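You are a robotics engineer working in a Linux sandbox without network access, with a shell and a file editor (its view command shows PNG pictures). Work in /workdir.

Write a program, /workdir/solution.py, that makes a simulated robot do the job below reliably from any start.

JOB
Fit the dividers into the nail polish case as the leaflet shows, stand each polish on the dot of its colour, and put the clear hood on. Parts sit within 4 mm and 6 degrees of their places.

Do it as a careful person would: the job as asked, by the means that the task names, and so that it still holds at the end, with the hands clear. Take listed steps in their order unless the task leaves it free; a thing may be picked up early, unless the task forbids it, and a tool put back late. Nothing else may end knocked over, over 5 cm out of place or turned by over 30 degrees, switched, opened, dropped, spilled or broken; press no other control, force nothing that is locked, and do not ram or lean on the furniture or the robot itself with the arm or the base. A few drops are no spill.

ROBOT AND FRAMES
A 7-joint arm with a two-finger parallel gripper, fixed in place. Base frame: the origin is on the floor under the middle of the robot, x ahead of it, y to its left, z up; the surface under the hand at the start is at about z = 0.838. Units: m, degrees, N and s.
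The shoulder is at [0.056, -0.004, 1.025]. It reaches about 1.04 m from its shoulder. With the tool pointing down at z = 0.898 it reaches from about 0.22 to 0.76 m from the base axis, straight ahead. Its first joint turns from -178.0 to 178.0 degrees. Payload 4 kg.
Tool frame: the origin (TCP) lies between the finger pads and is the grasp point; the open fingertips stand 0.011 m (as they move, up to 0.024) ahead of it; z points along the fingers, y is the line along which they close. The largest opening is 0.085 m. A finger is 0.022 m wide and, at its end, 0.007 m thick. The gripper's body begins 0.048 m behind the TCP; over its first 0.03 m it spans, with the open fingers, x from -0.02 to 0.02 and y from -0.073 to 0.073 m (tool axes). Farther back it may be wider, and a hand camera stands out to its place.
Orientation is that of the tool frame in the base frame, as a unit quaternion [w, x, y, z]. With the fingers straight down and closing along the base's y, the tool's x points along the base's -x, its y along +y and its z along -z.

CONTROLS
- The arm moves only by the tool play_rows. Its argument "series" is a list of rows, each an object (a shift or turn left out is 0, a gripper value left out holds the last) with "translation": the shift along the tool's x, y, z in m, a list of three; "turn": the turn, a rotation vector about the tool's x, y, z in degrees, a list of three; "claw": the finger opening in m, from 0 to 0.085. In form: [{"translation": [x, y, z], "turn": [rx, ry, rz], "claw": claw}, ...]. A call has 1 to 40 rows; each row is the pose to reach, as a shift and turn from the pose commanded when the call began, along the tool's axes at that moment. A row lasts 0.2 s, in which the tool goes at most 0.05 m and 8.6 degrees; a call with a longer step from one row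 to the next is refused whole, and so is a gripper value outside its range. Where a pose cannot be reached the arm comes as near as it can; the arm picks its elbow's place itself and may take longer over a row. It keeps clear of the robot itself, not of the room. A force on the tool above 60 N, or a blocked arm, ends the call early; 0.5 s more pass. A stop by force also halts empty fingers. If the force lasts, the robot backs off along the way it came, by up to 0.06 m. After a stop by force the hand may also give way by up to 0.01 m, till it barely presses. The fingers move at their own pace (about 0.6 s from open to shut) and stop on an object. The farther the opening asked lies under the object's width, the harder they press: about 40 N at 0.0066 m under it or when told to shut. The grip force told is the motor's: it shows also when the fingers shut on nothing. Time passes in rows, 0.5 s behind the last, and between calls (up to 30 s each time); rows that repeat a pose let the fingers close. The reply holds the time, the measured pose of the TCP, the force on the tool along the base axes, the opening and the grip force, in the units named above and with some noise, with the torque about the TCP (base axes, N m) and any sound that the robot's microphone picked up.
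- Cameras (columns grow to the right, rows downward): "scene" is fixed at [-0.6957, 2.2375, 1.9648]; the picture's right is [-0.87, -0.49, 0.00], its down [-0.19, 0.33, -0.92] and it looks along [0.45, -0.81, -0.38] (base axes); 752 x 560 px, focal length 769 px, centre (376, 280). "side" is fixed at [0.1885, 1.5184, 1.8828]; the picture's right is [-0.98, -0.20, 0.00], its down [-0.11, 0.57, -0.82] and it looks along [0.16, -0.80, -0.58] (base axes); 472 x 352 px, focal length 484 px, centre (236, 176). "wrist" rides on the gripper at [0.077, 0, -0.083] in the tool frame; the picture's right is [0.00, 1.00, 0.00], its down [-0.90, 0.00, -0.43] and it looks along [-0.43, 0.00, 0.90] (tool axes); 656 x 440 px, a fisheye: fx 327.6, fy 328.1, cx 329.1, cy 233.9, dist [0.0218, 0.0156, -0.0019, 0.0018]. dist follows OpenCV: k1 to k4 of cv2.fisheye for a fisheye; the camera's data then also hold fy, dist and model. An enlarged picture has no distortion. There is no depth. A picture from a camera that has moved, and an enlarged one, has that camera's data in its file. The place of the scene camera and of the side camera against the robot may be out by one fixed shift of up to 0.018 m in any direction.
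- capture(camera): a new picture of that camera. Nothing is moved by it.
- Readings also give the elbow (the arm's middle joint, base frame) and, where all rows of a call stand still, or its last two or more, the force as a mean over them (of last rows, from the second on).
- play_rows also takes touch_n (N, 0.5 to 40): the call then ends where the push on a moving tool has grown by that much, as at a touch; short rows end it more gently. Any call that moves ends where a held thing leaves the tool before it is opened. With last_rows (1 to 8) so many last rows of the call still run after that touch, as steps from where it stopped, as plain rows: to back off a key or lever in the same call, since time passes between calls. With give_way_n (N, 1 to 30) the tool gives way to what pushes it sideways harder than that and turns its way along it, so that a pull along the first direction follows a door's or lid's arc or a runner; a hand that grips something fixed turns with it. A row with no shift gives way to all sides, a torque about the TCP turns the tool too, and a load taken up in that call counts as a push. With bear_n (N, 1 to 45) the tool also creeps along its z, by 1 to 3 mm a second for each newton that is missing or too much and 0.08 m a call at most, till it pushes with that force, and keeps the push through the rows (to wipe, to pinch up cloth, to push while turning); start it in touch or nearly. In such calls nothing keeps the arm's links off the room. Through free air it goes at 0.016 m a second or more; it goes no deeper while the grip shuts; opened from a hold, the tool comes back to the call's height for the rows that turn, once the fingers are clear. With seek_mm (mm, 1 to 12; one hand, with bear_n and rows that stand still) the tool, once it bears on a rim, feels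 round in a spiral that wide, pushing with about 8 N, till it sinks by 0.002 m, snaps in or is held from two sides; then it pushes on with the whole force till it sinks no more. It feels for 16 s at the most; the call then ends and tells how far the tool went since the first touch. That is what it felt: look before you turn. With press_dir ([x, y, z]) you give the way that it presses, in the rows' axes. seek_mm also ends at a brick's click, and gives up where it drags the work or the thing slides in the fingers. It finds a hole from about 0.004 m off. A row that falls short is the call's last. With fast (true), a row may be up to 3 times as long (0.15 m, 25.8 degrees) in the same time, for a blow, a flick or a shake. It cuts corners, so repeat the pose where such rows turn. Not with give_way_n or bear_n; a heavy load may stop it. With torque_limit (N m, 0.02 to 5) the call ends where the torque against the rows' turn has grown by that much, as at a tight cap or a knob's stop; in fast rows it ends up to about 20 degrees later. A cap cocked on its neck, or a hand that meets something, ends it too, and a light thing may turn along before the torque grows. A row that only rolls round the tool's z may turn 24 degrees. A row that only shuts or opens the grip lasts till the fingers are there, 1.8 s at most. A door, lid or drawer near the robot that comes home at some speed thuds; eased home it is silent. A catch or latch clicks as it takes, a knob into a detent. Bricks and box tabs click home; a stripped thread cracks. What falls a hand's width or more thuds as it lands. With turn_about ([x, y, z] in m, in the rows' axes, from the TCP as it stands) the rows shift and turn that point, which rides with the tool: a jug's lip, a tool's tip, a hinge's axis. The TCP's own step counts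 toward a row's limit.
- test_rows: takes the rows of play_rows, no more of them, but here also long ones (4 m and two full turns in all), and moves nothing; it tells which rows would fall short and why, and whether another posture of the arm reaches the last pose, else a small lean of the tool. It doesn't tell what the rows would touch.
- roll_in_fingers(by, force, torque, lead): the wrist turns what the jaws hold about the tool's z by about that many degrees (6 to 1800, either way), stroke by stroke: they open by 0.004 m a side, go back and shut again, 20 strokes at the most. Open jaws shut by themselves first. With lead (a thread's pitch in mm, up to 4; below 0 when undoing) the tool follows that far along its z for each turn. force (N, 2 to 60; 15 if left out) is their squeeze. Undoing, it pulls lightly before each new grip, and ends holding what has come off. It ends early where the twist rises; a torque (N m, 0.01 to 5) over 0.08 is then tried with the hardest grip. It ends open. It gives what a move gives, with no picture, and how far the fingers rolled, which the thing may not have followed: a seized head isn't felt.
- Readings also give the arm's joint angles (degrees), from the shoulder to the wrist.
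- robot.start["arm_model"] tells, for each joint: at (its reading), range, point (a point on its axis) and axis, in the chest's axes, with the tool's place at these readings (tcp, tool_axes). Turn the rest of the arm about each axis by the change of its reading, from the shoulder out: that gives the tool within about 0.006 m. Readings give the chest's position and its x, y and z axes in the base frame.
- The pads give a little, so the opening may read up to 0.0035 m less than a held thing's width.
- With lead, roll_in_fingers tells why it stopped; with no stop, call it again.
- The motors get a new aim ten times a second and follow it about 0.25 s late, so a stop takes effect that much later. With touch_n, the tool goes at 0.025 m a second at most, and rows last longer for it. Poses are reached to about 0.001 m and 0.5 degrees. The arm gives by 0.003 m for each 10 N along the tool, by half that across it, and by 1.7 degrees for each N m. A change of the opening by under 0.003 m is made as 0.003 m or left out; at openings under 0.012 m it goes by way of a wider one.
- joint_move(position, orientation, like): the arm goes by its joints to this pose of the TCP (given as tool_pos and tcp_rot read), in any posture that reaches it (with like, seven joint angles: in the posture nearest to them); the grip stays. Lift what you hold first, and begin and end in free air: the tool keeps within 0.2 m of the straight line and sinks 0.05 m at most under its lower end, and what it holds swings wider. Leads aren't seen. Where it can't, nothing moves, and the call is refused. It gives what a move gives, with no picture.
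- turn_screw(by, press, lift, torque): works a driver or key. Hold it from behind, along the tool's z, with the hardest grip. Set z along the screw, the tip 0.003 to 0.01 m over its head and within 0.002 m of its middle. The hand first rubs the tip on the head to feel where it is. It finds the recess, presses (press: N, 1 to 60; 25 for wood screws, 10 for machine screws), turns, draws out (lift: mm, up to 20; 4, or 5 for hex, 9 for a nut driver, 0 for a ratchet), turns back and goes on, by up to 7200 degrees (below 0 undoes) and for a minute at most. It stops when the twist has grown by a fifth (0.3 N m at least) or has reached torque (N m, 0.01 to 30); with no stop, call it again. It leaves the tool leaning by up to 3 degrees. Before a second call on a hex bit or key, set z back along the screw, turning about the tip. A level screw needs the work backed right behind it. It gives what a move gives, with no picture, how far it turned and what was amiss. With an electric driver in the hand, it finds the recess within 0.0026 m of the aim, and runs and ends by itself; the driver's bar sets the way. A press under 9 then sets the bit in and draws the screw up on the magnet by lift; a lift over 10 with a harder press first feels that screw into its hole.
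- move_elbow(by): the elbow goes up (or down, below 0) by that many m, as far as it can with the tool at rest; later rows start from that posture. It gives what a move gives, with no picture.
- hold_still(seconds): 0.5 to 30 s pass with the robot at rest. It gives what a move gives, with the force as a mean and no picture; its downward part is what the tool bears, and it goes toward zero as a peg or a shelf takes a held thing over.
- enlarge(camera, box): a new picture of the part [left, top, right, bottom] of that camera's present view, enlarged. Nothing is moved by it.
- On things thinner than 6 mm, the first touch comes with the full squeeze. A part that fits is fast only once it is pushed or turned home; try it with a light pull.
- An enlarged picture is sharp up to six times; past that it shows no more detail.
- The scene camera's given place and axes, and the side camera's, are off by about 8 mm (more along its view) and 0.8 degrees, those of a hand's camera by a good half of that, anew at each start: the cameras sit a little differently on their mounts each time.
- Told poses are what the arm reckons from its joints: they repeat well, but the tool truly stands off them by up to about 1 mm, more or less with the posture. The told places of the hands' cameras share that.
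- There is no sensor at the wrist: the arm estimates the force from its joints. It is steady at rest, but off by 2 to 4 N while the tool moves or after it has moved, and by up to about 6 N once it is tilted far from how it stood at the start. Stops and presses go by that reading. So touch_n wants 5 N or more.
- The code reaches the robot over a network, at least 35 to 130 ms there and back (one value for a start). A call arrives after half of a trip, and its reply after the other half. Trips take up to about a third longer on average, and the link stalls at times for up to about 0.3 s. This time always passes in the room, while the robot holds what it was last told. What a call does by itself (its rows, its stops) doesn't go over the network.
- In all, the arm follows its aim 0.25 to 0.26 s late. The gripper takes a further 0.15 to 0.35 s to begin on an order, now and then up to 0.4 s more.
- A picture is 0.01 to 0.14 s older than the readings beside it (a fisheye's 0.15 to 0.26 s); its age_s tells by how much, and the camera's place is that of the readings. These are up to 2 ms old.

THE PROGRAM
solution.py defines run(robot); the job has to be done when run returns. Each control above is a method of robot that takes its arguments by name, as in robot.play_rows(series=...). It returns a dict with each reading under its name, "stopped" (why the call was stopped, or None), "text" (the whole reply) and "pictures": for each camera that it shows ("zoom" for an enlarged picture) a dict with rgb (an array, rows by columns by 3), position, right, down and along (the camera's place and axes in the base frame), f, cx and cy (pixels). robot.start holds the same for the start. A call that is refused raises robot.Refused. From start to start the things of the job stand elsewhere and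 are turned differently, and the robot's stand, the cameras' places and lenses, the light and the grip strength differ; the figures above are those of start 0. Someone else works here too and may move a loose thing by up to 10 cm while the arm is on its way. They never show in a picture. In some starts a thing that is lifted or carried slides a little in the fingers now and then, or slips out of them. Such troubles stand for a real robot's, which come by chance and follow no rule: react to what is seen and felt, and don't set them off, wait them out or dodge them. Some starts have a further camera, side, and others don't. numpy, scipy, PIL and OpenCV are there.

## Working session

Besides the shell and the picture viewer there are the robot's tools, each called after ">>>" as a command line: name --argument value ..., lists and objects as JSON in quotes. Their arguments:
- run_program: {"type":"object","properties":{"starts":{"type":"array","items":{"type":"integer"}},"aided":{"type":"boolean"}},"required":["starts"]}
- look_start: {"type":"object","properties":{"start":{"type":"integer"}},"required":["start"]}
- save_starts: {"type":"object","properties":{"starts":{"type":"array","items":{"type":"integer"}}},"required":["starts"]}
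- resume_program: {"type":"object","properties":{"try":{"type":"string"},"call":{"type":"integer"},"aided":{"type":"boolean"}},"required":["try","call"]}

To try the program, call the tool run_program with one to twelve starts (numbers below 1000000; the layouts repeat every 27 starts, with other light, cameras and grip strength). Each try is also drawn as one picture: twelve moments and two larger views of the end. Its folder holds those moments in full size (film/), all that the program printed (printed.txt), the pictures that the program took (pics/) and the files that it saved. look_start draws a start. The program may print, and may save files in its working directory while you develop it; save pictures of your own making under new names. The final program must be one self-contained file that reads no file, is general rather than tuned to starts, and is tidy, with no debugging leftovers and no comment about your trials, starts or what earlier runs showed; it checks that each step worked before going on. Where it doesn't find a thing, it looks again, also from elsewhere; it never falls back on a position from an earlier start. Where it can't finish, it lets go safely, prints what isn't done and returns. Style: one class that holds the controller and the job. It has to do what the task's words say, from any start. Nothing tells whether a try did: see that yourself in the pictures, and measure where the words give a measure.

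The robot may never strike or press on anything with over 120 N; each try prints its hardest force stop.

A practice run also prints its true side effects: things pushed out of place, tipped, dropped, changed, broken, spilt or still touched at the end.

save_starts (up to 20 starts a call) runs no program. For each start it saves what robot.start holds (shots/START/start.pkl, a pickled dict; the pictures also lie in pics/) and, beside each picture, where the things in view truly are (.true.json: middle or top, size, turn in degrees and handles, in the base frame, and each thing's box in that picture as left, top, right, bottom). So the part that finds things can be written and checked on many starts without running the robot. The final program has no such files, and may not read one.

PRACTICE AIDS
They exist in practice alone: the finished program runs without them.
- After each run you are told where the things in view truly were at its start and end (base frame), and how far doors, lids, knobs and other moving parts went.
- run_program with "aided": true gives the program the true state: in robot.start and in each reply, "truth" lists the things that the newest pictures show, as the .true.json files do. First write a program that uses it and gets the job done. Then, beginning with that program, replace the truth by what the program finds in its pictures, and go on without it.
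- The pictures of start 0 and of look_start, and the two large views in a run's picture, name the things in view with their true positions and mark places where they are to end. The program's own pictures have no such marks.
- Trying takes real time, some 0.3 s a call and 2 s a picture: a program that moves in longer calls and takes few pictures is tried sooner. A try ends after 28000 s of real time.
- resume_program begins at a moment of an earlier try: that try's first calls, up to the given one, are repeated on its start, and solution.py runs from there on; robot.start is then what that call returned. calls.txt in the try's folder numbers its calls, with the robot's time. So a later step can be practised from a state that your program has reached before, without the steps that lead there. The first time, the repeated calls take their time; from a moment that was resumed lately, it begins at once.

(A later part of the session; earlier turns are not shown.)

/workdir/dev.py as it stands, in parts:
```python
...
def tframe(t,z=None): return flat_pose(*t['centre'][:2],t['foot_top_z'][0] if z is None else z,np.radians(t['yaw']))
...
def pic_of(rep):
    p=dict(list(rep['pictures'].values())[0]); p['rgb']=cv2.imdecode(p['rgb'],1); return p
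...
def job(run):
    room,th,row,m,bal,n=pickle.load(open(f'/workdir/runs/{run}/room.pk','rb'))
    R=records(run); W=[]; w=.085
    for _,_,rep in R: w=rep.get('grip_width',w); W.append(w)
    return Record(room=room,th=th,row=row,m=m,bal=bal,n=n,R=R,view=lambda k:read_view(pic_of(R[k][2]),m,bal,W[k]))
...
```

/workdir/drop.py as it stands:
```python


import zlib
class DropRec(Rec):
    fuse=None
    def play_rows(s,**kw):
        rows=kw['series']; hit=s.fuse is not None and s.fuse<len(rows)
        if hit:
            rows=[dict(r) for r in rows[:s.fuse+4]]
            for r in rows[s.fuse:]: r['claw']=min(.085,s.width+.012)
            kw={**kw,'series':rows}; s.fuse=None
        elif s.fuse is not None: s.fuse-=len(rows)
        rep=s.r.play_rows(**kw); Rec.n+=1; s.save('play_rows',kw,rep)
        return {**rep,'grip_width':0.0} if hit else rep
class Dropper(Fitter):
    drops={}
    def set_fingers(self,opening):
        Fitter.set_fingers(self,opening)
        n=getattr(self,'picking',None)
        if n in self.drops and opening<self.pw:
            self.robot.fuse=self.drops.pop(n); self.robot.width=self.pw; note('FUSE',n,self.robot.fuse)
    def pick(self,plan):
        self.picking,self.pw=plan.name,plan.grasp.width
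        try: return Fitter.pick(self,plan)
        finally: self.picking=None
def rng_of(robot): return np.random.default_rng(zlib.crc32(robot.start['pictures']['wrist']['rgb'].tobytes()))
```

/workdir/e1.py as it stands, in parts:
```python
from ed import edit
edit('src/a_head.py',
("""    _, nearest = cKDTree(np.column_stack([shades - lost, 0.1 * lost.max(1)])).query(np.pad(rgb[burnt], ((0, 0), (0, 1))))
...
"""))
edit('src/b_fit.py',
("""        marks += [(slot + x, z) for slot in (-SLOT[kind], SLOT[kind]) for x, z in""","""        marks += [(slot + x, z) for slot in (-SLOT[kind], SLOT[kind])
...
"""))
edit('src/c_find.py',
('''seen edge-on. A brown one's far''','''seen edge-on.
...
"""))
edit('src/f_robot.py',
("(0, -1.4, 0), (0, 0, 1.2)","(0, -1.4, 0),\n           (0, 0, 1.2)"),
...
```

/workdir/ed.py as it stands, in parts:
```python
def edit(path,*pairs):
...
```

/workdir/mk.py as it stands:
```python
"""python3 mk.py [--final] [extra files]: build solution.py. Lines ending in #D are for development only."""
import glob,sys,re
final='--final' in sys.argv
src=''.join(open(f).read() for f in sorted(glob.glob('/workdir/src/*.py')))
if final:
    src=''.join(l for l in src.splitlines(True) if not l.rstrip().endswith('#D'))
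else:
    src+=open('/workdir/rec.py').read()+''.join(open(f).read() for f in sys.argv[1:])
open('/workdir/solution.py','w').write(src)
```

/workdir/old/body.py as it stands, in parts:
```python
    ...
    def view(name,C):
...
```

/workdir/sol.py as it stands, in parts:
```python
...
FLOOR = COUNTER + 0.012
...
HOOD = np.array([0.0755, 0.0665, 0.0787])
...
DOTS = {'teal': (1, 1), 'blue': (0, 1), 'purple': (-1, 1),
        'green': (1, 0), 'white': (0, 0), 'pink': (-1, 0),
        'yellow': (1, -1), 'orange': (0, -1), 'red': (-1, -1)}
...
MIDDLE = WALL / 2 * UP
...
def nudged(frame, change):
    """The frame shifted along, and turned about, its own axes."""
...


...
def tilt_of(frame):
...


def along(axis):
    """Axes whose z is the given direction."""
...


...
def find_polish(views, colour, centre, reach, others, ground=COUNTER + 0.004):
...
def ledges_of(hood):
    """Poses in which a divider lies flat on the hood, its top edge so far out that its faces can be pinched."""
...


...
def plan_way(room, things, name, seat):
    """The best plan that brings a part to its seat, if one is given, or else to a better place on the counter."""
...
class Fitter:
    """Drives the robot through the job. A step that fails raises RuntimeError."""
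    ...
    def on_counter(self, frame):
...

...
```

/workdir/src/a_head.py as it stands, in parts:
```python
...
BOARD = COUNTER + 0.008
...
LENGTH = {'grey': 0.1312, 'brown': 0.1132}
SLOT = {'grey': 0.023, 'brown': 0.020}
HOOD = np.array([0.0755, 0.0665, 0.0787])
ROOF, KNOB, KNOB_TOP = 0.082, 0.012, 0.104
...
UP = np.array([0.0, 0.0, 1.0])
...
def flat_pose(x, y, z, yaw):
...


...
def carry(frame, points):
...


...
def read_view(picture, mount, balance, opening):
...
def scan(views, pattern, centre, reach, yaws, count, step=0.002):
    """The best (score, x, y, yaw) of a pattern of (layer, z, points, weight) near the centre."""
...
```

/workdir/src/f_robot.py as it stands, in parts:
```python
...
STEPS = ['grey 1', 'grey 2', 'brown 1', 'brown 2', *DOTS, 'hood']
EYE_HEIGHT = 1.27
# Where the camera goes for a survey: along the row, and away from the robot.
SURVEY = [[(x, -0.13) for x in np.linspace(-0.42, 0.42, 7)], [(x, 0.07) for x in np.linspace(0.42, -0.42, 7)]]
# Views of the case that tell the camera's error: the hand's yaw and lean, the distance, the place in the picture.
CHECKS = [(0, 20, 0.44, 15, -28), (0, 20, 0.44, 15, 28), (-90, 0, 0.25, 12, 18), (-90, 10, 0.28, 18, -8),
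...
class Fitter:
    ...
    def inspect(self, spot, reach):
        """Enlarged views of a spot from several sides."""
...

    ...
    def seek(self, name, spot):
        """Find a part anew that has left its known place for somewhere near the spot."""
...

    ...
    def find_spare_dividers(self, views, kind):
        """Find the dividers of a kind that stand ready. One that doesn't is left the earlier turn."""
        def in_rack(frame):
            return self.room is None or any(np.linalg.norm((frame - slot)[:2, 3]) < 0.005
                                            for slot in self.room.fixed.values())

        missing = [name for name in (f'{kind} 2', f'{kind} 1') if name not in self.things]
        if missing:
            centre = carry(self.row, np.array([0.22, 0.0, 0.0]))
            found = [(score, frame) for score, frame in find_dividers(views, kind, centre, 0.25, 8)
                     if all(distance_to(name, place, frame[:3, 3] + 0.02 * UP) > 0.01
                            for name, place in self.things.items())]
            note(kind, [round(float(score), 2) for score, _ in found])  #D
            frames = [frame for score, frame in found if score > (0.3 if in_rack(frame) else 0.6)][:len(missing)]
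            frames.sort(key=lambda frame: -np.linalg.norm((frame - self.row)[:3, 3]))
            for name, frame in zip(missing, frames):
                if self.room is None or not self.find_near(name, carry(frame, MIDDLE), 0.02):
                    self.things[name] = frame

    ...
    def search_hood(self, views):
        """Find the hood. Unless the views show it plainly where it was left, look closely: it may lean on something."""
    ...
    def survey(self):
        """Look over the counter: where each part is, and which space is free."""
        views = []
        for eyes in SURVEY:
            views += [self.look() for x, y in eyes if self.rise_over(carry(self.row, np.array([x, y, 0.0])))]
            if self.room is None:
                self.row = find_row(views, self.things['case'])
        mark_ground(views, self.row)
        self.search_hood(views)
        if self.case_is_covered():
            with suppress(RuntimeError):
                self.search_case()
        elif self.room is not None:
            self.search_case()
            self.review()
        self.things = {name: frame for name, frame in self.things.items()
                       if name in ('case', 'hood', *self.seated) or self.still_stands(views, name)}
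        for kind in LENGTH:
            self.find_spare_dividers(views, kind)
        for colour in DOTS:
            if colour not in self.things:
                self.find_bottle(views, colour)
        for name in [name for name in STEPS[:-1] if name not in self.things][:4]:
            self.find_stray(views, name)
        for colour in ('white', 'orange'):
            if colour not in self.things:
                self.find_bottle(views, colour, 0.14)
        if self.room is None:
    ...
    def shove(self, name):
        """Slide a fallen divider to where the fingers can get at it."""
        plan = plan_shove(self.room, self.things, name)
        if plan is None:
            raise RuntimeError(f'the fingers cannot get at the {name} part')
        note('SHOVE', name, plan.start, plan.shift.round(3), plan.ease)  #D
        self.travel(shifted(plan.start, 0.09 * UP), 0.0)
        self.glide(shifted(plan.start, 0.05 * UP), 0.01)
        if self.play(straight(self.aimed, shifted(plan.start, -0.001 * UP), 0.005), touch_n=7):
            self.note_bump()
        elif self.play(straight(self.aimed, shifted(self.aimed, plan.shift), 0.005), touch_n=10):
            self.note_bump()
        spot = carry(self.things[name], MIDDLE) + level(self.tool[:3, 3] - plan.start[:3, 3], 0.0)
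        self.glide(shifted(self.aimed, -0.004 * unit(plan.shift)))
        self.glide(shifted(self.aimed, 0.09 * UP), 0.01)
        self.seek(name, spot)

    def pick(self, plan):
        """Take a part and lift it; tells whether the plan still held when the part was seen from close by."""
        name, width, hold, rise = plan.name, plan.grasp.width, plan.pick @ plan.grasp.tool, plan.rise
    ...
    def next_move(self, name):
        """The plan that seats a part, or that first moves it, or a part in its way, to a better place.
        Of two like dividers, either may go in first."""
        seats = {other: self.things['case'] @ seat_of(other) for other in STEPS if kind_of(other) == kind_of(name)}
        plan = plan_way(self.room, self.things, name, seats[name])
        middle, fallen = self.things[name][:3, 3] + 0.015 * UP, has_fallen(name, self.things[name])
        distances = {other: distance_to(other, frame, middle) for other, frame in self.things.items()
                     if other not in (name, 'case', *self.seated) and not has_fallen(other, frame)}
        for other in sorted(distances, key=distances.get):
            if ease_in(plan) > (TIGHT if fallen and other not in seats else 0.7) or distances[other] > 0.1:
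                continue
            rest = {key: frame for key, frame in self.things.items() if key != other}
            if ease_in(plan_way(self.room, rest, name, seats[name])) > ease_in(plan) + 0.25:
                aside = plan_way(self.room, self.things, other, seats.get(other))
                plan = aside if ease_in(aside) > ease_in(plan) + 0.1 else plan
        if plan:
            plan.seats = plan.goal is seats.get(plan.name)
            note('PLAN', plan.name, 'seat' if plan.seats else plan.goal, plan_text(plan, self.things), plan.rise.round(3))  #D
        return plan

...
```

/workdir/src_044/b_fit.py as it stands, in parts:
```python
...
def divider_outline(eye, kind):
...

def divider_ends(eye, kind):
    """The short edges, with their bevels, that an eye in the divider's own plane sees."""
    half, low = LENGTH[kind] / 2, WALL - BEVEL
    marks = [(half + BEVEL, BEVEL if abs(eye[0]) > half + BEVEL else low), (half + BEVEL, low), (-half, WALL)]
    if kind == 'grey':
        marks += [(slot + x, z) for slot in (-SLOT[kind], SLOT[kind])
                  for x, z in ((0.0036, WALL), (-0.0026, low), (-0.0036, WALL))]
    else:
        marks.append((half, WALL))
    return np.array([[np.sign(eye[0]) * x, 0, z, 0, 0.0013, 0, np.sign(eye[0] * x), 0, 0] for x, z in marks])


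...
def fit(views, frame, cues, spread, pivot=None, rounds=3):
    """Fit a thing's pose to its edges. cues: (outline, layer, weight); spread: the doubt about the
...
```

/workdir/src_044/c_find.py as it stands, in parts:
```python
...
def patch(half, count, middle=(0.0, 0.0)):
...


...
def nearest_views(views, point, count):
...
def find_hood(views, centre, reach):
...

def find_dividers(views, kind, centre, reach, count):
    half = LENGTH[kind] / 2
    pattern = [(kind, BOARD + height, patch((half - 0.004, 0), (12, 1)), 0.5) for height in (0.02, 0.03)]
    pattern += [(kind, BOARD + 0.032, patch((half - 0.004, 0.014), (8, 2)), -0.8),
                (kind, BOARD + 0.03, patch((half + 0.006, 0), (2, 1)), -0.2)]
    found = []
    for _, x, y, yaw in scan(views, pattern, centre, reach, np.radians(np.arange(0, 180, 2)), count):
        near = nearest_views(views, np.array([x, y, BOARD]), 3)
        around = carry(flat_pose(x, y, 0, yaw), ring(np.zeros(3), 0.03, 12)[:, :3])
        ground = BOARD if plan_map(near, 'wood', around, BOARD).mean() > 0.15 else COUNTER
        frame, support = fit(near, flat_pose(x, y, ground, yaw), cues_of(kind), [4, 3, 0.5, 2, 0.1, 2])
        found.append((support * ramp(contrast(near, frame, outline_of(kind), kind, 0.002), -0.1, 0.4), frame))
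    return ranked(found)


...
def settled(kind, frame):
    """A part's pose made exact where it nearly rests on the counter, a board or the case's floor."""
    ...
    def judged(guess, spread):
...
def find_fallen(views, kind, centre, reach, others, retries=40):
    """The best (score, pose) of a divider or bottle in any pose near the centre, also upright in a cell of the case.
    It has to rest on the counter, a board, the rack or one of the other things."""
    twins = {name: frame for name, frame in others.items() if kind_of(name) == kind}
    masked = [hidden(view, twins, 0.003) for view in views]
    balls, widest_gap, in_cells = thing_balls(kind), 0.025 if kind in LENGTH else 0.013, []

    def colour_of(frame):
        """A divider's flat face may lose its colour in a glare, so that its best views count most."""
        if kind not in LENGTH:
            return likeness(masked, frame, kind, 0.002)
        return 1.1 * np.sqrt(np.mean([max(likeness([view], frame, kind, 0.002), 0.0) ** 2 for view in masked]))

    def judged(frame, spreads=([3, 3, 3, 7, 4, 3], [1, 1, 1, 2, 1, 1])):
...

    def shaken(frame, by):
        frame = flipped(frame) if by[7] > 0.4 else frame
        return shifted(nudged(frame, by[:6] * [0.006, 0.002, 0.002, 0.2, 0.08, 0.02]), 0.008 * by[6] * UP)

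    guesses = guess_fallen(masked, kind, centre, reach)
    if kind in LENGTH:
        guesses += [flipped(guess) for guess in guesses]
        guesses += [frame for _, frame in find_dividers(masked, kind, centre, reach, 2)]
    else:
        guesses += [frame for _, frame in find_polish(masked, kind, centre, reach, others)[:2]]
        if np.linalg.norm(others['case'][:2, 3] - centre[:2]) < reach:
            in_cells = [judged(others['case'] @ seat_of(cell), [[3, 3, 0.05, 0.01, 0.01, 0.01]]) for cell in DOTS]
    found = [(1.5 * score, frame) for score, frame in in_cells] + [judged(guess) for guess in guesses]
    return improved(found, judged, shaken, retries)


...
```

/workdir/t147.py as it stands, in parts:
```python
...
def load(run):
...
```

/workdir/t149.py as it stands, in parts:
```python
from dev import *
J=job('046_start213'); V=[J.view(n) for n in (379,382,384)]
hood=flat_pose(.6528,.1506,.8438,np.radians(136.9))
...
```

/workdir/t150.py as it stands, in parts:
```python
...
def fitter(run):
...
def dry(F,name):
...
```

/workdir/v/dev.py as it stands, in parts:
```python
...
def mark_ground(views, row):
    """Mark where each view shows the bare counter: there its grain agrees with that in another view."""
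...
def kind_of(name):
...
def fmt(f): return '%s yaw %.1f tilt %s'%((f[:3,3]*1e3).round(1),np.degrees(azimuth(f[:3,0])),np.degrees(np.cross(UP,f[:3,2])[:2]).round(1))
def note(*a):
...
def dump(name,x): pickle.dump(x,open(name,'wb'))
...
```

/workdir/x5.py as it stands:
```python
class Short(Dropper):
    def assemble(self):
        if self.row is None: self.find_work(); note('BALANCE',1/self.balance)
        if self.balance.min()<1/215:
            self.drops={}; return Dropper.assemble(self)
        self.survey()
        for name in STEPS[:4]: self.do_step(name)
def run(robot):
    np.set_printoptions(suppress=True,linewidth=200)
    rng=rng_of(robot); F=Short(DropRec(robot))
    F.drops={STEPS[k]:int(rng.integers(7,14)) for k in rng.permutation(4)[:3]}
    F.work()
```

```bash
cd /workdir && python3 - <<'EOF'
from ed import edit
edit('src/a_head.py',("HOOD = np.array(","RACK = {'grey 1': -0.057, 'grey 2': -0.019, 'brown 1': 0.019, 'brown 2': 0.057}\nHOOD = np.array("))
edit('src/b_fit.py',("def divider_ends(eye, kind):",'''def rack_outline(eye):
    return np.vstack([divider_outline(eye - [0, y, 0], kind_of(name)) + y * np.eye(9)[1] for name, y in RACK.items()])


def divider_ends(eye, kind):'''))
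edit('src/c_find.py',('''def find_dividers(views, kind, centre, reach, count):
    half = LENGTH[kind] / 2
    pattern = [(kind, BOARD + height, patch((half - 0.004, 0), (12, 1)), 0.5) for height in (0.02, 0.03)]
    pattern += [(kind, BOARD + 0.032, patch((half - 0.004, 0.014), (8, 2)), -0.8),
                (kind, BOARD + 0.03, patch((half + 0.006, 0), (2, 1)), -0.2)]
    found = []
    for _, x, y, yaw in scan(views, pattern, centre, reach, np.radians(np.arange(0, 180, 2)), count):
''','''def divider_pattern(kind, y=0.0):
    half = LENGTH[kind] / 2
    return [*((kind, BOARD + height, patch((half - 0.004, 0), (12, 1), (0, y)), 0.5) for height in (0.02, 0.03)),
            (kind, BOARD + 0.032, patch((half - 0.004, 0.014), (8, 2), (0, y)), -0.8),
            (kind, BOARD + 0.03, patch((half + 0.006, 0), (2, 1), (0, y)), -0.2)]


def find_rack(views, centre, reach):
    """The best (score, pose) of all four dividers, side by side in their rack."""
    pattern = [part for name, y in RACK.items() for part in divider_pattern(kind_of(name), y)]
    found = []
    for colour, x, y, yaw in scan(views, pattern, centre, reach, np.radians(np.arange(0, 360, 2)), 3):
        near = nearest_views(views, np.array([x, y, BOARD]), 3)
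        frame, support = fit(near, flat_pose(x, y, BOARD, yaw), [(rack_outline, 'edges', 1.0)], [4, 3, 0.1, 0.1, 0.1, 2])
        found.append((support, frame, colour))
    return found


def find_dividers(views, kind, centre, reach, count):
    found = []
    for _, x, y, yaw in scan(views, divider_pattern(kind), centre, reach, np.radians(np.arange(0, 180, 2)), count):
'''))
EOF
cat > t155.py <<'EOF'
from dev import *
part=int(sys.argv[1]); out=[]
for f in sorted(glob.glob('v/first/*.pk'))[part::2]:
    caps,row,m,bal,T=pickle.load(open(f,'rb')); V=[read_view(pic_of(c),m,bal,.085) for c in caps]
    c=carry(row,np.array([.22,0,0]))
    mark_ground(V,row); t=time.time()
    C={k:np.mean([t['centre'] for t in T if k+' divider' in t['name']],0) for k in LENGTH}; mid=(C['grey']+C['brown'])/2; s=f'{f[8:-3]:14s}'
    for sc,fr,col in find_rack(V,c,.25):
        e=(mid-carry(fr,.017*UP))@fr[:3,:3]*1e3; a=np.degrees(np.arctan2(*((C['brown']-C['grey'])@fr[:3,:2])))
        ok=np.linalg.norm(e)<12 and abs(a)<8
        s+=f" | {'T' if ok else 'f'} {sc:.2f} {col:.2f}"+(f' {e[0]:.0f},{e[1]:.0f},{a:.0f}' if ok else '')
    print(s,flush=True)
print(time.time()-t)
EOF
(OMP_NUM_THREADS=1 python3 t155.py 0 > /tmp/d0.txt & OMP_NUM_THREADS=1 python3 t155.py 1 > /tmp/d1.txt; wait); cat /tmp/d0.txt /tmp/d1.txt | sort | sed 's/_start/_/; s/  */ /g; s/0\././g'
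```

```text
018_78 | T .84 2.48 2,1,0 | f .69 1.37 | f .64 1.35
019_81 | T .83 2.43 0,1,-0 | f .66 1.37 | f .67 1.28
019_82 | T .74 2.36 1,-0,-0 | f .58 1.32 | f .57 1.29
019_83 | T .86 2.39 -1,1,-1 | f .69 1.32 | f .64 1.22
019_84 | T .84 2.68 0,1,-1 | f .63 1.51 | f .60 1.34
019_87 | T .84 2.44 1,0,0 | f .69 1.36 | f .66 1.31
019_88 | T .78 2.24 0,-0,-0 | f .58 1.23 | f .58 1.14
019_90 | T .84 2.61 -1,1,1 | f .63 1.42 | f .69 1.33
021_111 | f .23 .71 | f .39 .65 | f .37 .64
034_111 | T .82 2.00 1,1,-1 | f .43 1.11 | f .52 .98
034_182 | T .80 2.13 0,1,-0 | f .40 1.16 | f .60 1.14
034_190 | T .83 2.40 -0,1,0 | f .66 1.32 | f .67 1.31
034_191 | T .83 2.42 -0,0,-1 | f .64 1.32 | f .63 1.24
034_192 | T .85 2.60 0,0,-0 | f .64 1.46 | f .62 1.32
034_193 | T .86 2.32 -1,0,-0 | f .67 1.33 | f .65 1.29
034_194 | T .87 2.58 -0,2,0 | f .70 1.43 | f .70 1.33
034_195 | T .84 2.60 -0,-0,-0 | f .65 1.43 | f .63 1.36
035_111 | T .81 1.97 1,-0,-1 | f .44 1.09 | f .51 .97
035_182 | T .71 2.12 1,1,0 | f .41 1.15 | f .61 1.13
035_196 | T .85 2.29 0,-0,-0 | f .64 1.28 | f .67 1.18
035_197 | T .88 2.45 0,-0,-0 | f .65 1.32 | f .66 1.27
035_198 | T .80 2.54 1,1,1 | f .62 1.43 | f .65 1.38
035_199 | T .91 2.48 1,1,0 | f .71 1.38 | f .70 1.32
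035_200 | T .87 2.35 1,1,-0 | f .72 1.26 | f .69 1.22
035_201 | T .83 2.24 1,1,-0 | f .59 1.22 | f .60 1.10
037_210 | T .83 2.44 0,1,-0 | f .63 1.38 | f .67 1.32
037_211 | T .78 2.35 -0,1,-0 | f .57 1.31 | f .59 1.28
037_212 | T .90 2.29 1,1,0 | f .63 1.27 | f .65 1.21
037_213 | T .89 2.50 1,1,0 | f .71 1.41 | f .66 1.38
037_214 | T .84 2.55 1,0,0 | f .65 1.40 | f .59 1.37
037_215 | T .88 2.35 1,1,-0 | f .70 1.33 | f .66 1.26
037_216 | T .79 2.36 0,1,-0 | f .65 1.31 | f .62 1.28
037_217 | T .81 2.41 0,1,-0 | f .63 1.31 | f .66 1.30
038_218 | T .88 2.42 0,0,-0 | f .71 1.31 | f .67 1.26
038_219 | T .82 2.75 1,1,-0 | f .58 1.50 | f .60 1.38
038_220 | T .87 2.26 1,1,-0 | f .68 1.26 | f .65 1.25
038_221 | T .87 2.50 -1,1,-0 | f .70 1.36 | f .63 1.27
038_222 | T .89 2.48 0,1,-0 | f .70 1.37 | f .64 1.34
038_223 | T .88 2.24 1,-0,-0 | f .66 1.26 | f .70 1.16
038_224 | T .86 2.47 0,1,-0 | f .64 1.35 | f .60 1.31
038_225 | T .79 2.41 1,1,1 | f .59 1.31 | f .61 1.22
040_229 | T .87 2.45 0,-0,-0 | f .68 1.36 | f .70 1.29
040_231 | T .84 2.48 -0,-0,0 | f .67 1.33 | f .65 1.30
040_234 | T .85 2.18 1,0,0 | f .64 1.22 | f .63 1.12
040_235 | T .85 2.56 1,2,0 | f .68 1.37 | f .65 1.33
040_236 | T .86 2.38 0,0,0 | f .58 1.34 | f .62 1.29
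040_237 | T .82 2.46 -0,1,-0 | f .66 1.38 | f .66 1.33
040_238 | T .87 2.29 0,0,-0 | f .66 1.30 | f .66 1.26
040_239 | T .88 2.39 -0,1,0 | f .68 1.27 | f .69 1.23
041_240 | T .90 2.44 -0,1,0 | f .73 1.40 | f .68 1.31
041_241 | T .90 2.50 0,-0,-0 | f .66 1.34 | f .72 1.32
041_242 | T .79 2.33 -1,0,-1 | f .60 1.27 | f .63 1.26
041_243 | T .87 2.39 1,0,-0 | f .69 1.29 | f .70 1.23
041_244 | T .82 2.45 0,1,0 | f .61 1.34 | f .62 1.31
041_245 | T .91 2.33 1,-1,-0 | f .72 1.27 | f .69 1.21
041_246 | T .86 2.52 0,1,-0 | f .65 1.44 | f .62 1.32
041_247 | T .88 2.31 -0,0,-0 | f .68 1.33 | f .68 1.28
046_210 | T .84 2.45 -0,0,-0 | f .64 1.38 | f .68 1.32
046_211 | T .76 2.37 0,1,-0 | f .58 1.30 | f .58 1.28
046_212 | T .85 2.31 -0,1,0 | f .64 1.28 | f .64 1.22
046_213 | T .88 2.45 1,1,0 | f .73 1.39 | f .63 1.34
046_214 | T .82 2.55 1,0,0 | f .64 1.40 | f .59 1.35
046_215 | T .89 2.36 1,1,-0 | f .70 1.34 | f .67 1.27
046_217 | T .82 2.39 0,1,0 | f .67 1.29 | f .64 1.29
046_255 | T .82 2.25 -2,1,-0 | f .59 1.30 | f .61 1.16
1.3242340087890625
1.452932357788086
```

```bash
cd /workdir && python3 - <<'EOF'
from ed import edit
edit('src/c_find.py',('''    """The best (score, pose) of all four dividers, side by side in their rack."""
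    pattern = [part for name, y in RACK.items() for part in divider_pattern(kind_of(name), y)]
    found = []
    for colour, x, y, yaw in scan(views, pattern, centre, reach, np.radians(np.arange(0, 360, 2)), 3):
        near = nearest_views(views, np.array([x, y, BOARD]), 3)
        frame, support = fit(near, flat_pose(x, y, BOARD, yaw), [(rack_outline, 'edges', 1.0)], [4, 3, 0.1, 0.1, 0.1, 2])
        found.append((support, frame, colour))
    return found
''','''    """The four dividers' poses by their names, if the views show them side by side in their rack."""
    pattern = [part for name, aside in RACK.items() for part in divider_pattern(kind_of(name), aside)]
    colour, x, y, yaw = scan(views, pattern, centre, reach, np.radians(np.arange(0, 360, 2)), 1)[0]
    rack, support = fit(nearest_views(views, np.array([x, y, BOARD]), 3), flat_pose(x, y, BOARD, yaw),
                        [(rack_outline, 'edges', 1.0)], [4, 3, 0.1, 0.1, 0.1, 2])
    note('rack', colour, support, rack)  #D
    if colour < 1.75 or support < 0.6:
        return {}
    return {name: nudged(rack, [0, aside, 0, 0, 0, 0]) for name, aside in RACK.items()}
'''),
('''    """The best (score, pose) of a divider or bottle in any pose near the centre, also upright in a cell of the case.
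    It has to rest on the counter, a board, the rack or one of the other things."""''',
'''    """The best (score, pose) of a divider or bottle in any pose near the centre; poses in which it may have been
    set down count more. It has to rest on the counter, a board, the rack or one of the other things."""'''),
("balls, widest_gap, in_cells = ","balls, widest_gap, set_down = "),
('''find_dividers(masked, kind, centre, reach, 2)]
''','''find_dividers(masked, kind, centre, reach, 2)]
        if np.linalg.norm(others['hood'][:2, 3] - centre[:2]) < reach + HOOD[0]:
            set_down = [judged(ledge, [[5, 2, 6, 1, 4, 1], [1, 1, 1, 1, 1, 1]]) for ledge in ledges_of(others['hood'])]
'''),
("            in_cells = [judged","            set_down = [judged"),
("for score, frame in in_cells]","for score, frame in set_down]"))
edit('src/f_robot.py',('''        for kind in LENGTH:
            self.find_spare_dividers(views, kind)
''','''        if self.room is None:
            self.things.update(find_rack(views, carry(self.row, RACK_SIDE), 0.25))
        for kind in LENGTH:
            self.find_spare_dividers(views, kind)
'''),
('''            centre = carry(self.row, np.array([0.22, 0.0, 0.0]))
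            found = [(score, frame) for score, frame in find_dividers(views, kind, centre, 0.25, 8)
''','''            found = [(score, frame) for score, frame in find_dividers(views, kind, carry(self.row, RACK_SIDE), 0.25, 8)
'''),
("EYE_HEIGHT = 1.27\n","EYE_HEIGHT = 1.27\n# The middle of the stretch of the row where the dividers are looked for first.\nRACK_SIDE = np.array([0.22, 0.0, 0.0])\n"),
('''        """Slide a fallen divider to where the fingers can get at it."""''','''        """Slide a fallen divider to where the fingers can get at it. The board under the hood may slide along."""'''),
('''        self.seek(name, spot)

    def pick''','''        self.seek(name, spot)
        self.search_hood(self.inspect(self.things['hood'][:3, 3], 0.12))

    def pick'''),
('''                aside = plan_way(self.room, self.things, other, seats.get(other))
''','''                aside = (self.next_move(other) if fallen and other in seats
                         else plan_way(self.room, self.things, other, seats.get(other)))
'''),
("plan.seats = plan.goal is seats.get(plan.name)","plan.seats = np.array_equal(plan.goal, seats.get(plan.name))"))
EOF
sed -i 's/^sol.note=.*$/sol.note=lambda *a:None; sol.plan_text=lambda *a:""/' t150.py
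cat > t156.py <<'EOF'
from t150 import *
J=job('046_start213'); V=[J.view(n) for n in (379,382,384)]
for s,f in find_hood(V,J.row[:3,3],.55)[:3]: print(round(s,2),fmt(f))
th={k:v for k,v in J.th.items() if k!='brown 1'}
s,f=find_fallen(V,'brown',np.array([.618,.114,.927]),.09,th); print(s,fmt(f),carry(f,MIDDLE))
F=fitter('046_start213'); F.things['brown 1']=settled('brown',f); dry(F,'brown 1')
try: print(find_hood([],J.row[:3,3],.55))
except Exception as e: print(repr(e))
EOF
OMP_NUM_THREADS=1 python3 t150.py | cut -c1-150; OMP_NUM_THREADS=1 python3 t156.py
```

```text
{'case': '[401.86 385.35 850.  ] yaw -36.22 tilt [ 0. -0.]', 'brown 2': '[598.93 219.51 846.04] yaw 44.70 tilt [-0.53 -0.52]', 'grey 1': '[413.68 401.
   hood [477.57  49.15 838.  ] yaw 134.77 tilt [0. 0.] ease 2.26 w 24
   brown 1 [438.49  88.55 922.  ] yaw -135.23 tilt [-40.68 -40.35] ease 0.88 w 34
   brown 1 seat ease 1.02 w 4
  done
   hood [477.57  49.15 838.  ] yaw 134.77 tilt [0. 0.] ease 2.26 w 24
   brown 2 seat ease 0.92 w 4
   brown 1 [438.49  88.55 922.  ] yaw -135.23 tilt [-40.68 -40.35] ease 1.88 w 34
   brown 1 seat ease 1.02 w 4
  done
{'case': '[522.56 -11.76 850.  ] yaw -91.05 tilt [-0. -0.]', 'brown 2': '[ 613.73 -256.89  846.04] yaw 4.12 tilt [-0.6  -0.04]', 'brown 1': '[735.82  
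  none; shove False
0.62 [651.94 149.94 845.59] yaw 137.05 tilt [0.16 0.09]
0.12 [684.69 184.84 845.92] yaw 136.55 tilt [0.1  0.22]
0.1 [691.29 113.47 845.48] yaw 137.21 tilt [ 0.06 -0.02]
0.34650612063871655 [629.46 124.48 928.81] yaw -47.88 tilt [ 38.43 -42.5 ] [0.6168489  0.11307521 0.92885256]
   brown 1 [620.86 116.4  927.95] yaw -43.04 tilt [ 41.88 -39.1 ] ease 1.04 w 34
   brown 1 seat ease 1.02 w 4
  done
[(np.float64(0.0), array([[ 1.        ,  0.        ,  0.        , -0.12444279],
       [ 0.        ,  1.        ,  0.        , -0.12350713],
       [ 0.        ,  0.        ,  1.        ,  0.842     ],
       [ 0.        ,  0.        ,  0.        ,  1.        ]])), (np.float64(0.0), array([[ 1.        ,  0.        ,  0.        , -0.12144279],
       [ 0.        ,  1.        ,  0.        , -0.12350713],
       [ 0.        ,  0.        ,  1.        ,  0.842     ],
       [ 0.        ,  0.        ,  0.        ,  1.        ]])), (np.float64(0.0), array([[ 1.        ,  0.        ,  0.        , -0.11844279],
       [ 0.        ,  1.        ,  0.        , -0.12350713],
       [ 0.        ,  0.        ,  1.        ,  0.842     ],
       [ 0.        ,  0.        ,  0.        ,  1.        ]])), (np.float64(0.0), array([[ 1.        ,  0.        ,  0.        , -0.11544279],
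       [ 0.        ,  1.        ,  0.        , -0.12350713],
       [ 0.        ,  0.        ,  1.        ,  0.842     ],
       [ 0.        ,  0.        ,  0.        ,  1.        ]])), (np.float64(0.0), array([[ 1.        ,  0.        ,  0.        , -0.11244279],
       [ 0.        ,  1.        ,  0.        , -0.12350713],
       [ 0.        ,  0.        ,  1.        ,  0.842     ],
       [ 0.        ,  0.        ,  0.        ,  1.        ]]))]
```

```bash
cd /workdir && sed -n '/^def circle/,/^def painted/p' src/c_find.py; cat > t157.py <<'EOF'
from dev import *
import sol
sol.note=lambda *a:None
part=int(sys.argv[1]); out=[]
for f in sorted(glob.glob('v/first/*.pk'))[part::2]:
    if '021_' in f: continue
    caps,row,m,bal,T=pickle.load(open(f,'rb')); V=[read_view(pic_of(c),m,bal,.085) for c in caps]
    mark_ground(V,row); run=f[8:-3]
    H=find_hood(V,row[:3,3],.55); th=[t for t in T if 'hood' in t['name']][0]
    out.append((run,'hood',[(float(s),float(np.linalg.norm(fr[:2,3]-th['centre'][:2])*1e3),0,0) for s,fr in H]))
    case=[t for t in T if 'case' in t['name']][0]
    things={'case':tframe(case,FLOOR),'hood':H[0][1],**find_rack(V,carry(row,RACK_SIDE),.25)}
    F=Fitter.__new__(Fitter); F.row=row
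    for c in DOTS:
        t=[t for t in T if t['name'].startswith(c+' ') and 'polish' in t['name']]
        C=[i for i in find_polish(V,c,row[:3,3],.6,things) if F.on_counter(i[1])][:6]
        if not t: print(run,c,'no truth'); things[c]=C[0][1]; continue
        r=[(float(s),float(np.linalg.norm(carry(fr,.036*UP)-t[0]['centre'])*1e3),tilt_of(fr),t[0]['tilt']) for s,fr in C]
        out.append((run,c,r))
        good=[fr for (s,fr),x in zip(C,r) if x[1]<25]
        if good: things[c]=good[0]
pickle.dump(out,open(f'/tmp/b{part}.pk','wb'))
EOF
(OMP_NUM_THREADS=1 python3 t157.py 0 & OMP_NUM_THREADS=1 python3 t157.py 1; wait)
cat > t158.py <<'EOF'
import pickle,numpy as np
O=pickle.load(open('/tmp/b0.pk','rb'))+pickle.load(open('/tmp/b1.pk','rb'))
for c in dict.fromkeys(o[1] for o in O):
    R=[]
    for run,cc,r in O:
        if cc!=c: continue
        t=[x for x in r if x[1]<25]; f=[x[0] for x in r if x[1]>=25]
        R.append((run.replace('start',''),t[0][0] if t else 0,max(f,default=0),t[0][1] if t else -1))
    print(c,'true min/5%%/med %.2f %.2f %.2f'%tuple(np.percentile([x[1] for x in R],[0,5,50])),'false max %.2f'%max(x[2] for x in R),'err max %.1f'%max(x[3] for x in R))
    print('    ',[(a,round(b,2),round(cc,2),round(d)) for a,b,cc,d in sorted(R,key=lambda x:x[1]-x[2])[:4]])
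EOF
python3 t158.py
```

```text
def circle(radius, count=8):
    return ring(np.zeros(3), radius, count)[:, :2]


def polish_at(views, colour, spot, ground):
    """The best (score, pose) of a bottle that stands, leans or lies near the spot."""
    standing = [(colour, ground + 0.016, patch((0.008, 0.008), (3, 3)), 1.0),
                (colour, ground + 0.016, circle(0.026), -1.0),
                (colour, ground + 0.06, circle(0.003, 4), 0.7), (colour, ground + 0.06, circle(0.02), -0.7)]
    lying = [(colour, ground + 0.015, points, weight) for points, weight in (
        (patch((0.011, 0.01), (3, 3)), 1.0), (patch((0.013, 0.003), (4, 2), (0.038, 0)), 0.8),
        (patch((0.012, 0.022), (3, 2)), -0.7), (patch((0.012, 0.015), (3, 2), (0.04, 0)), -0.7),
        (patch((0.044, 0.005), (2, 3), (0.02, 0)), -0.4))]
    if colour == 'white':
        lying.append(('brass', ground + 0.02, patch((0, 0.004), (1, 3), (0.0215, 0)), 4.0))

    def judged(guess, spread):
        frame, support = fit(views, guess, cues_of(colour), spread)
        return support * likeness(views, frame, colour), frame

    _, x, y, _ = scan(views, standing, spot, 0.03, [0.0], 1)[0]
    found = [judged(flat_pose(x, y, ground, 0.0), [3, 3, 4, 0.01, 0.01, 0.01])]
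    _, x, y, yaw = scan(views, lying, spot, 0.03, np.radians(np.arange(0, 360, 10)), 1)[0]
    found.append(judged(lying_polish([x, y], yaw, ground), [3, 4, 3, 0.5, 7, 0.01]))
    tipped = [nudged(found[1][1], [0, 0.02 * pitch - 0.006, 0, pitch, 0, 0]) for pitch in (-0.33, 0.33)]
    leaning = [judged(frame, [3, 3, 3, 10, 10, 0.01]) for frame in [frame for _, frame in found] + tipped]
    return ranked(found + [(0.8 * score, frame) for score, frame in leaning])[0]


def find_polish(views, colour, centre, reach, others, ground=COUNTER + 0.004):
    step = 0.003
    grid = plan_grid(centre[:2] - reach - 0.03, centre[:2] + reach + 0.03, step)
    paint = blur(plan_map(views, colour, grid, ground + 0.016), 0.005 / step)
    wide = cv2.morphologyEx(paint, cv2.MORPH_OPEN, cv2.getStructuringElement(cv2.MORPH_ELLIPSE, (17, 17)))
    blobs = paint - wide
    for name, frame in others.items():
        half = bounds(name).max(0)[:2] + 0.01 * (name not in DOTS)
        blobs *= np.any(abs(carry(np.linalg.inv(frame), grid + frame[2, 3] * UP)[..., :2]) > half, -1) | (name in DOTS)
    blobs = blur(blobs, 0.005 / step)[10:-10, 10:-10]
    spots = [level(grid[j + 10, i + 10], ground + 0.016)
             for j, i in peaks(blobs, 12 if colour == 'white' else 4, int(0.04 / step))
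             if blobs[j, i] > max(0.25 * blobs.max(), 0.03)]
    return ranked(polish_at(near, colour, spot, ground) for spot in spots if (near := nearest_views(views, spot, 6)))


def painted(view, kind, points):
hood true min/5%/med 0.40 0.42 0.69 false max 0.21 err max 3.3
     [('037_211', 0.4, 0.15, 1), ('046_211', 0.4, 0.14, 1), ('019_88', 0.42, 0.1, 3), ('046_255', 0.43, 0.1, 1)]
teal true min/5%/med 0.22 0.26 0.40 false max 0.23 err max 4.9
     [('034_182', 0.29, 0.22, 4), ('035_197', 0.22, 0.15, 5), ('038_225', 0.22, 0.13, 3), ('041_242', 0.25, 0.16, 4)]
blue true min/5%/med 0.29 0.34 0.44 false max 0.00 err max 4.4
     [('019_82', 0.29, 0, 3), ('046_213', 0.32, 0, 2), ('038_224', 0.33, 0, 3), ('035_182', 0.34, 0, 3)]
purple true min/5%/med 0.22 0.25 0.33 false max 0.00 err max 4.3
     [('019_88', 0.22, 0, 4), ('035_201', 0.23, 0, 4), ('038_223', 0.24, 0, 3), ('038_219', 0.24, 0, 3)]
green true min/5%/med 0.31 0.33 0.43 false max 0.00 err max 5.7
     [('038_225', 0.31, 0, 3), ('046_210', 0.32, 0, 2), ('035_182', 0.33, 0, 3), ('034_182', 0.33, 0, 2)]
white true min/5%/med 0.00 0.19 0.51 false max 0.25 err max 5.2
     [('034_182', 0, 0.17, -1), ('034_111', 0, 0.12, -1), ('035_111', 0, 0.11, -1), ('040_235', 0.17, 0.14, 5)]
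pink true min/5%/med 0.24 0.31 0.46 false max 0.11 err max 3.5
     [('038_225', 0.24, 0.07, 2), ('037_211', 0.32, 0.1, 2), ('035_200', 0.35, 0.11, 1), ('035_182', 0.29, 0.04, 1)]
yellow true min/5%/med 0.29 0.33 0.49 false max 0.00 err max 3.7
     [('034_182', 0.29, 0, 2), ('041_242', 0.29, 0, 1), ('037_215', 0.32, 0, 1), ('035_182', 0.33, 0, 2)]
orange true min/5%/med 0.12 0.24 0.56 false max 0.17 err max 3.4
     [('034_182', 0.12, 0.12, 2), ('035_182', 0.14, 0.08, 3), ('035_111', 0.22, 0.12, 3), ('034_111', 0.21, 0.08, 2)]
red true min/5%/med 0.21 0.28 0.38 false max 0.00 err max 5.0
     [('034_111', 0.21, 0, 5), ('035_111', 0.22, 0, 5), ('019_82', 0.24, 0, 4), ('034_192', 0.28, 0, 3)]
```

```bash
cd /workdir && python3 mk.py --final && python3 lint.py; cp -r src src_047; python3 mk.py drop.py x5.py
```

```text
unused local rim_outline {'eye'}
undefined set()
2173 lines; >120: 0 >130: 0 max 120
```

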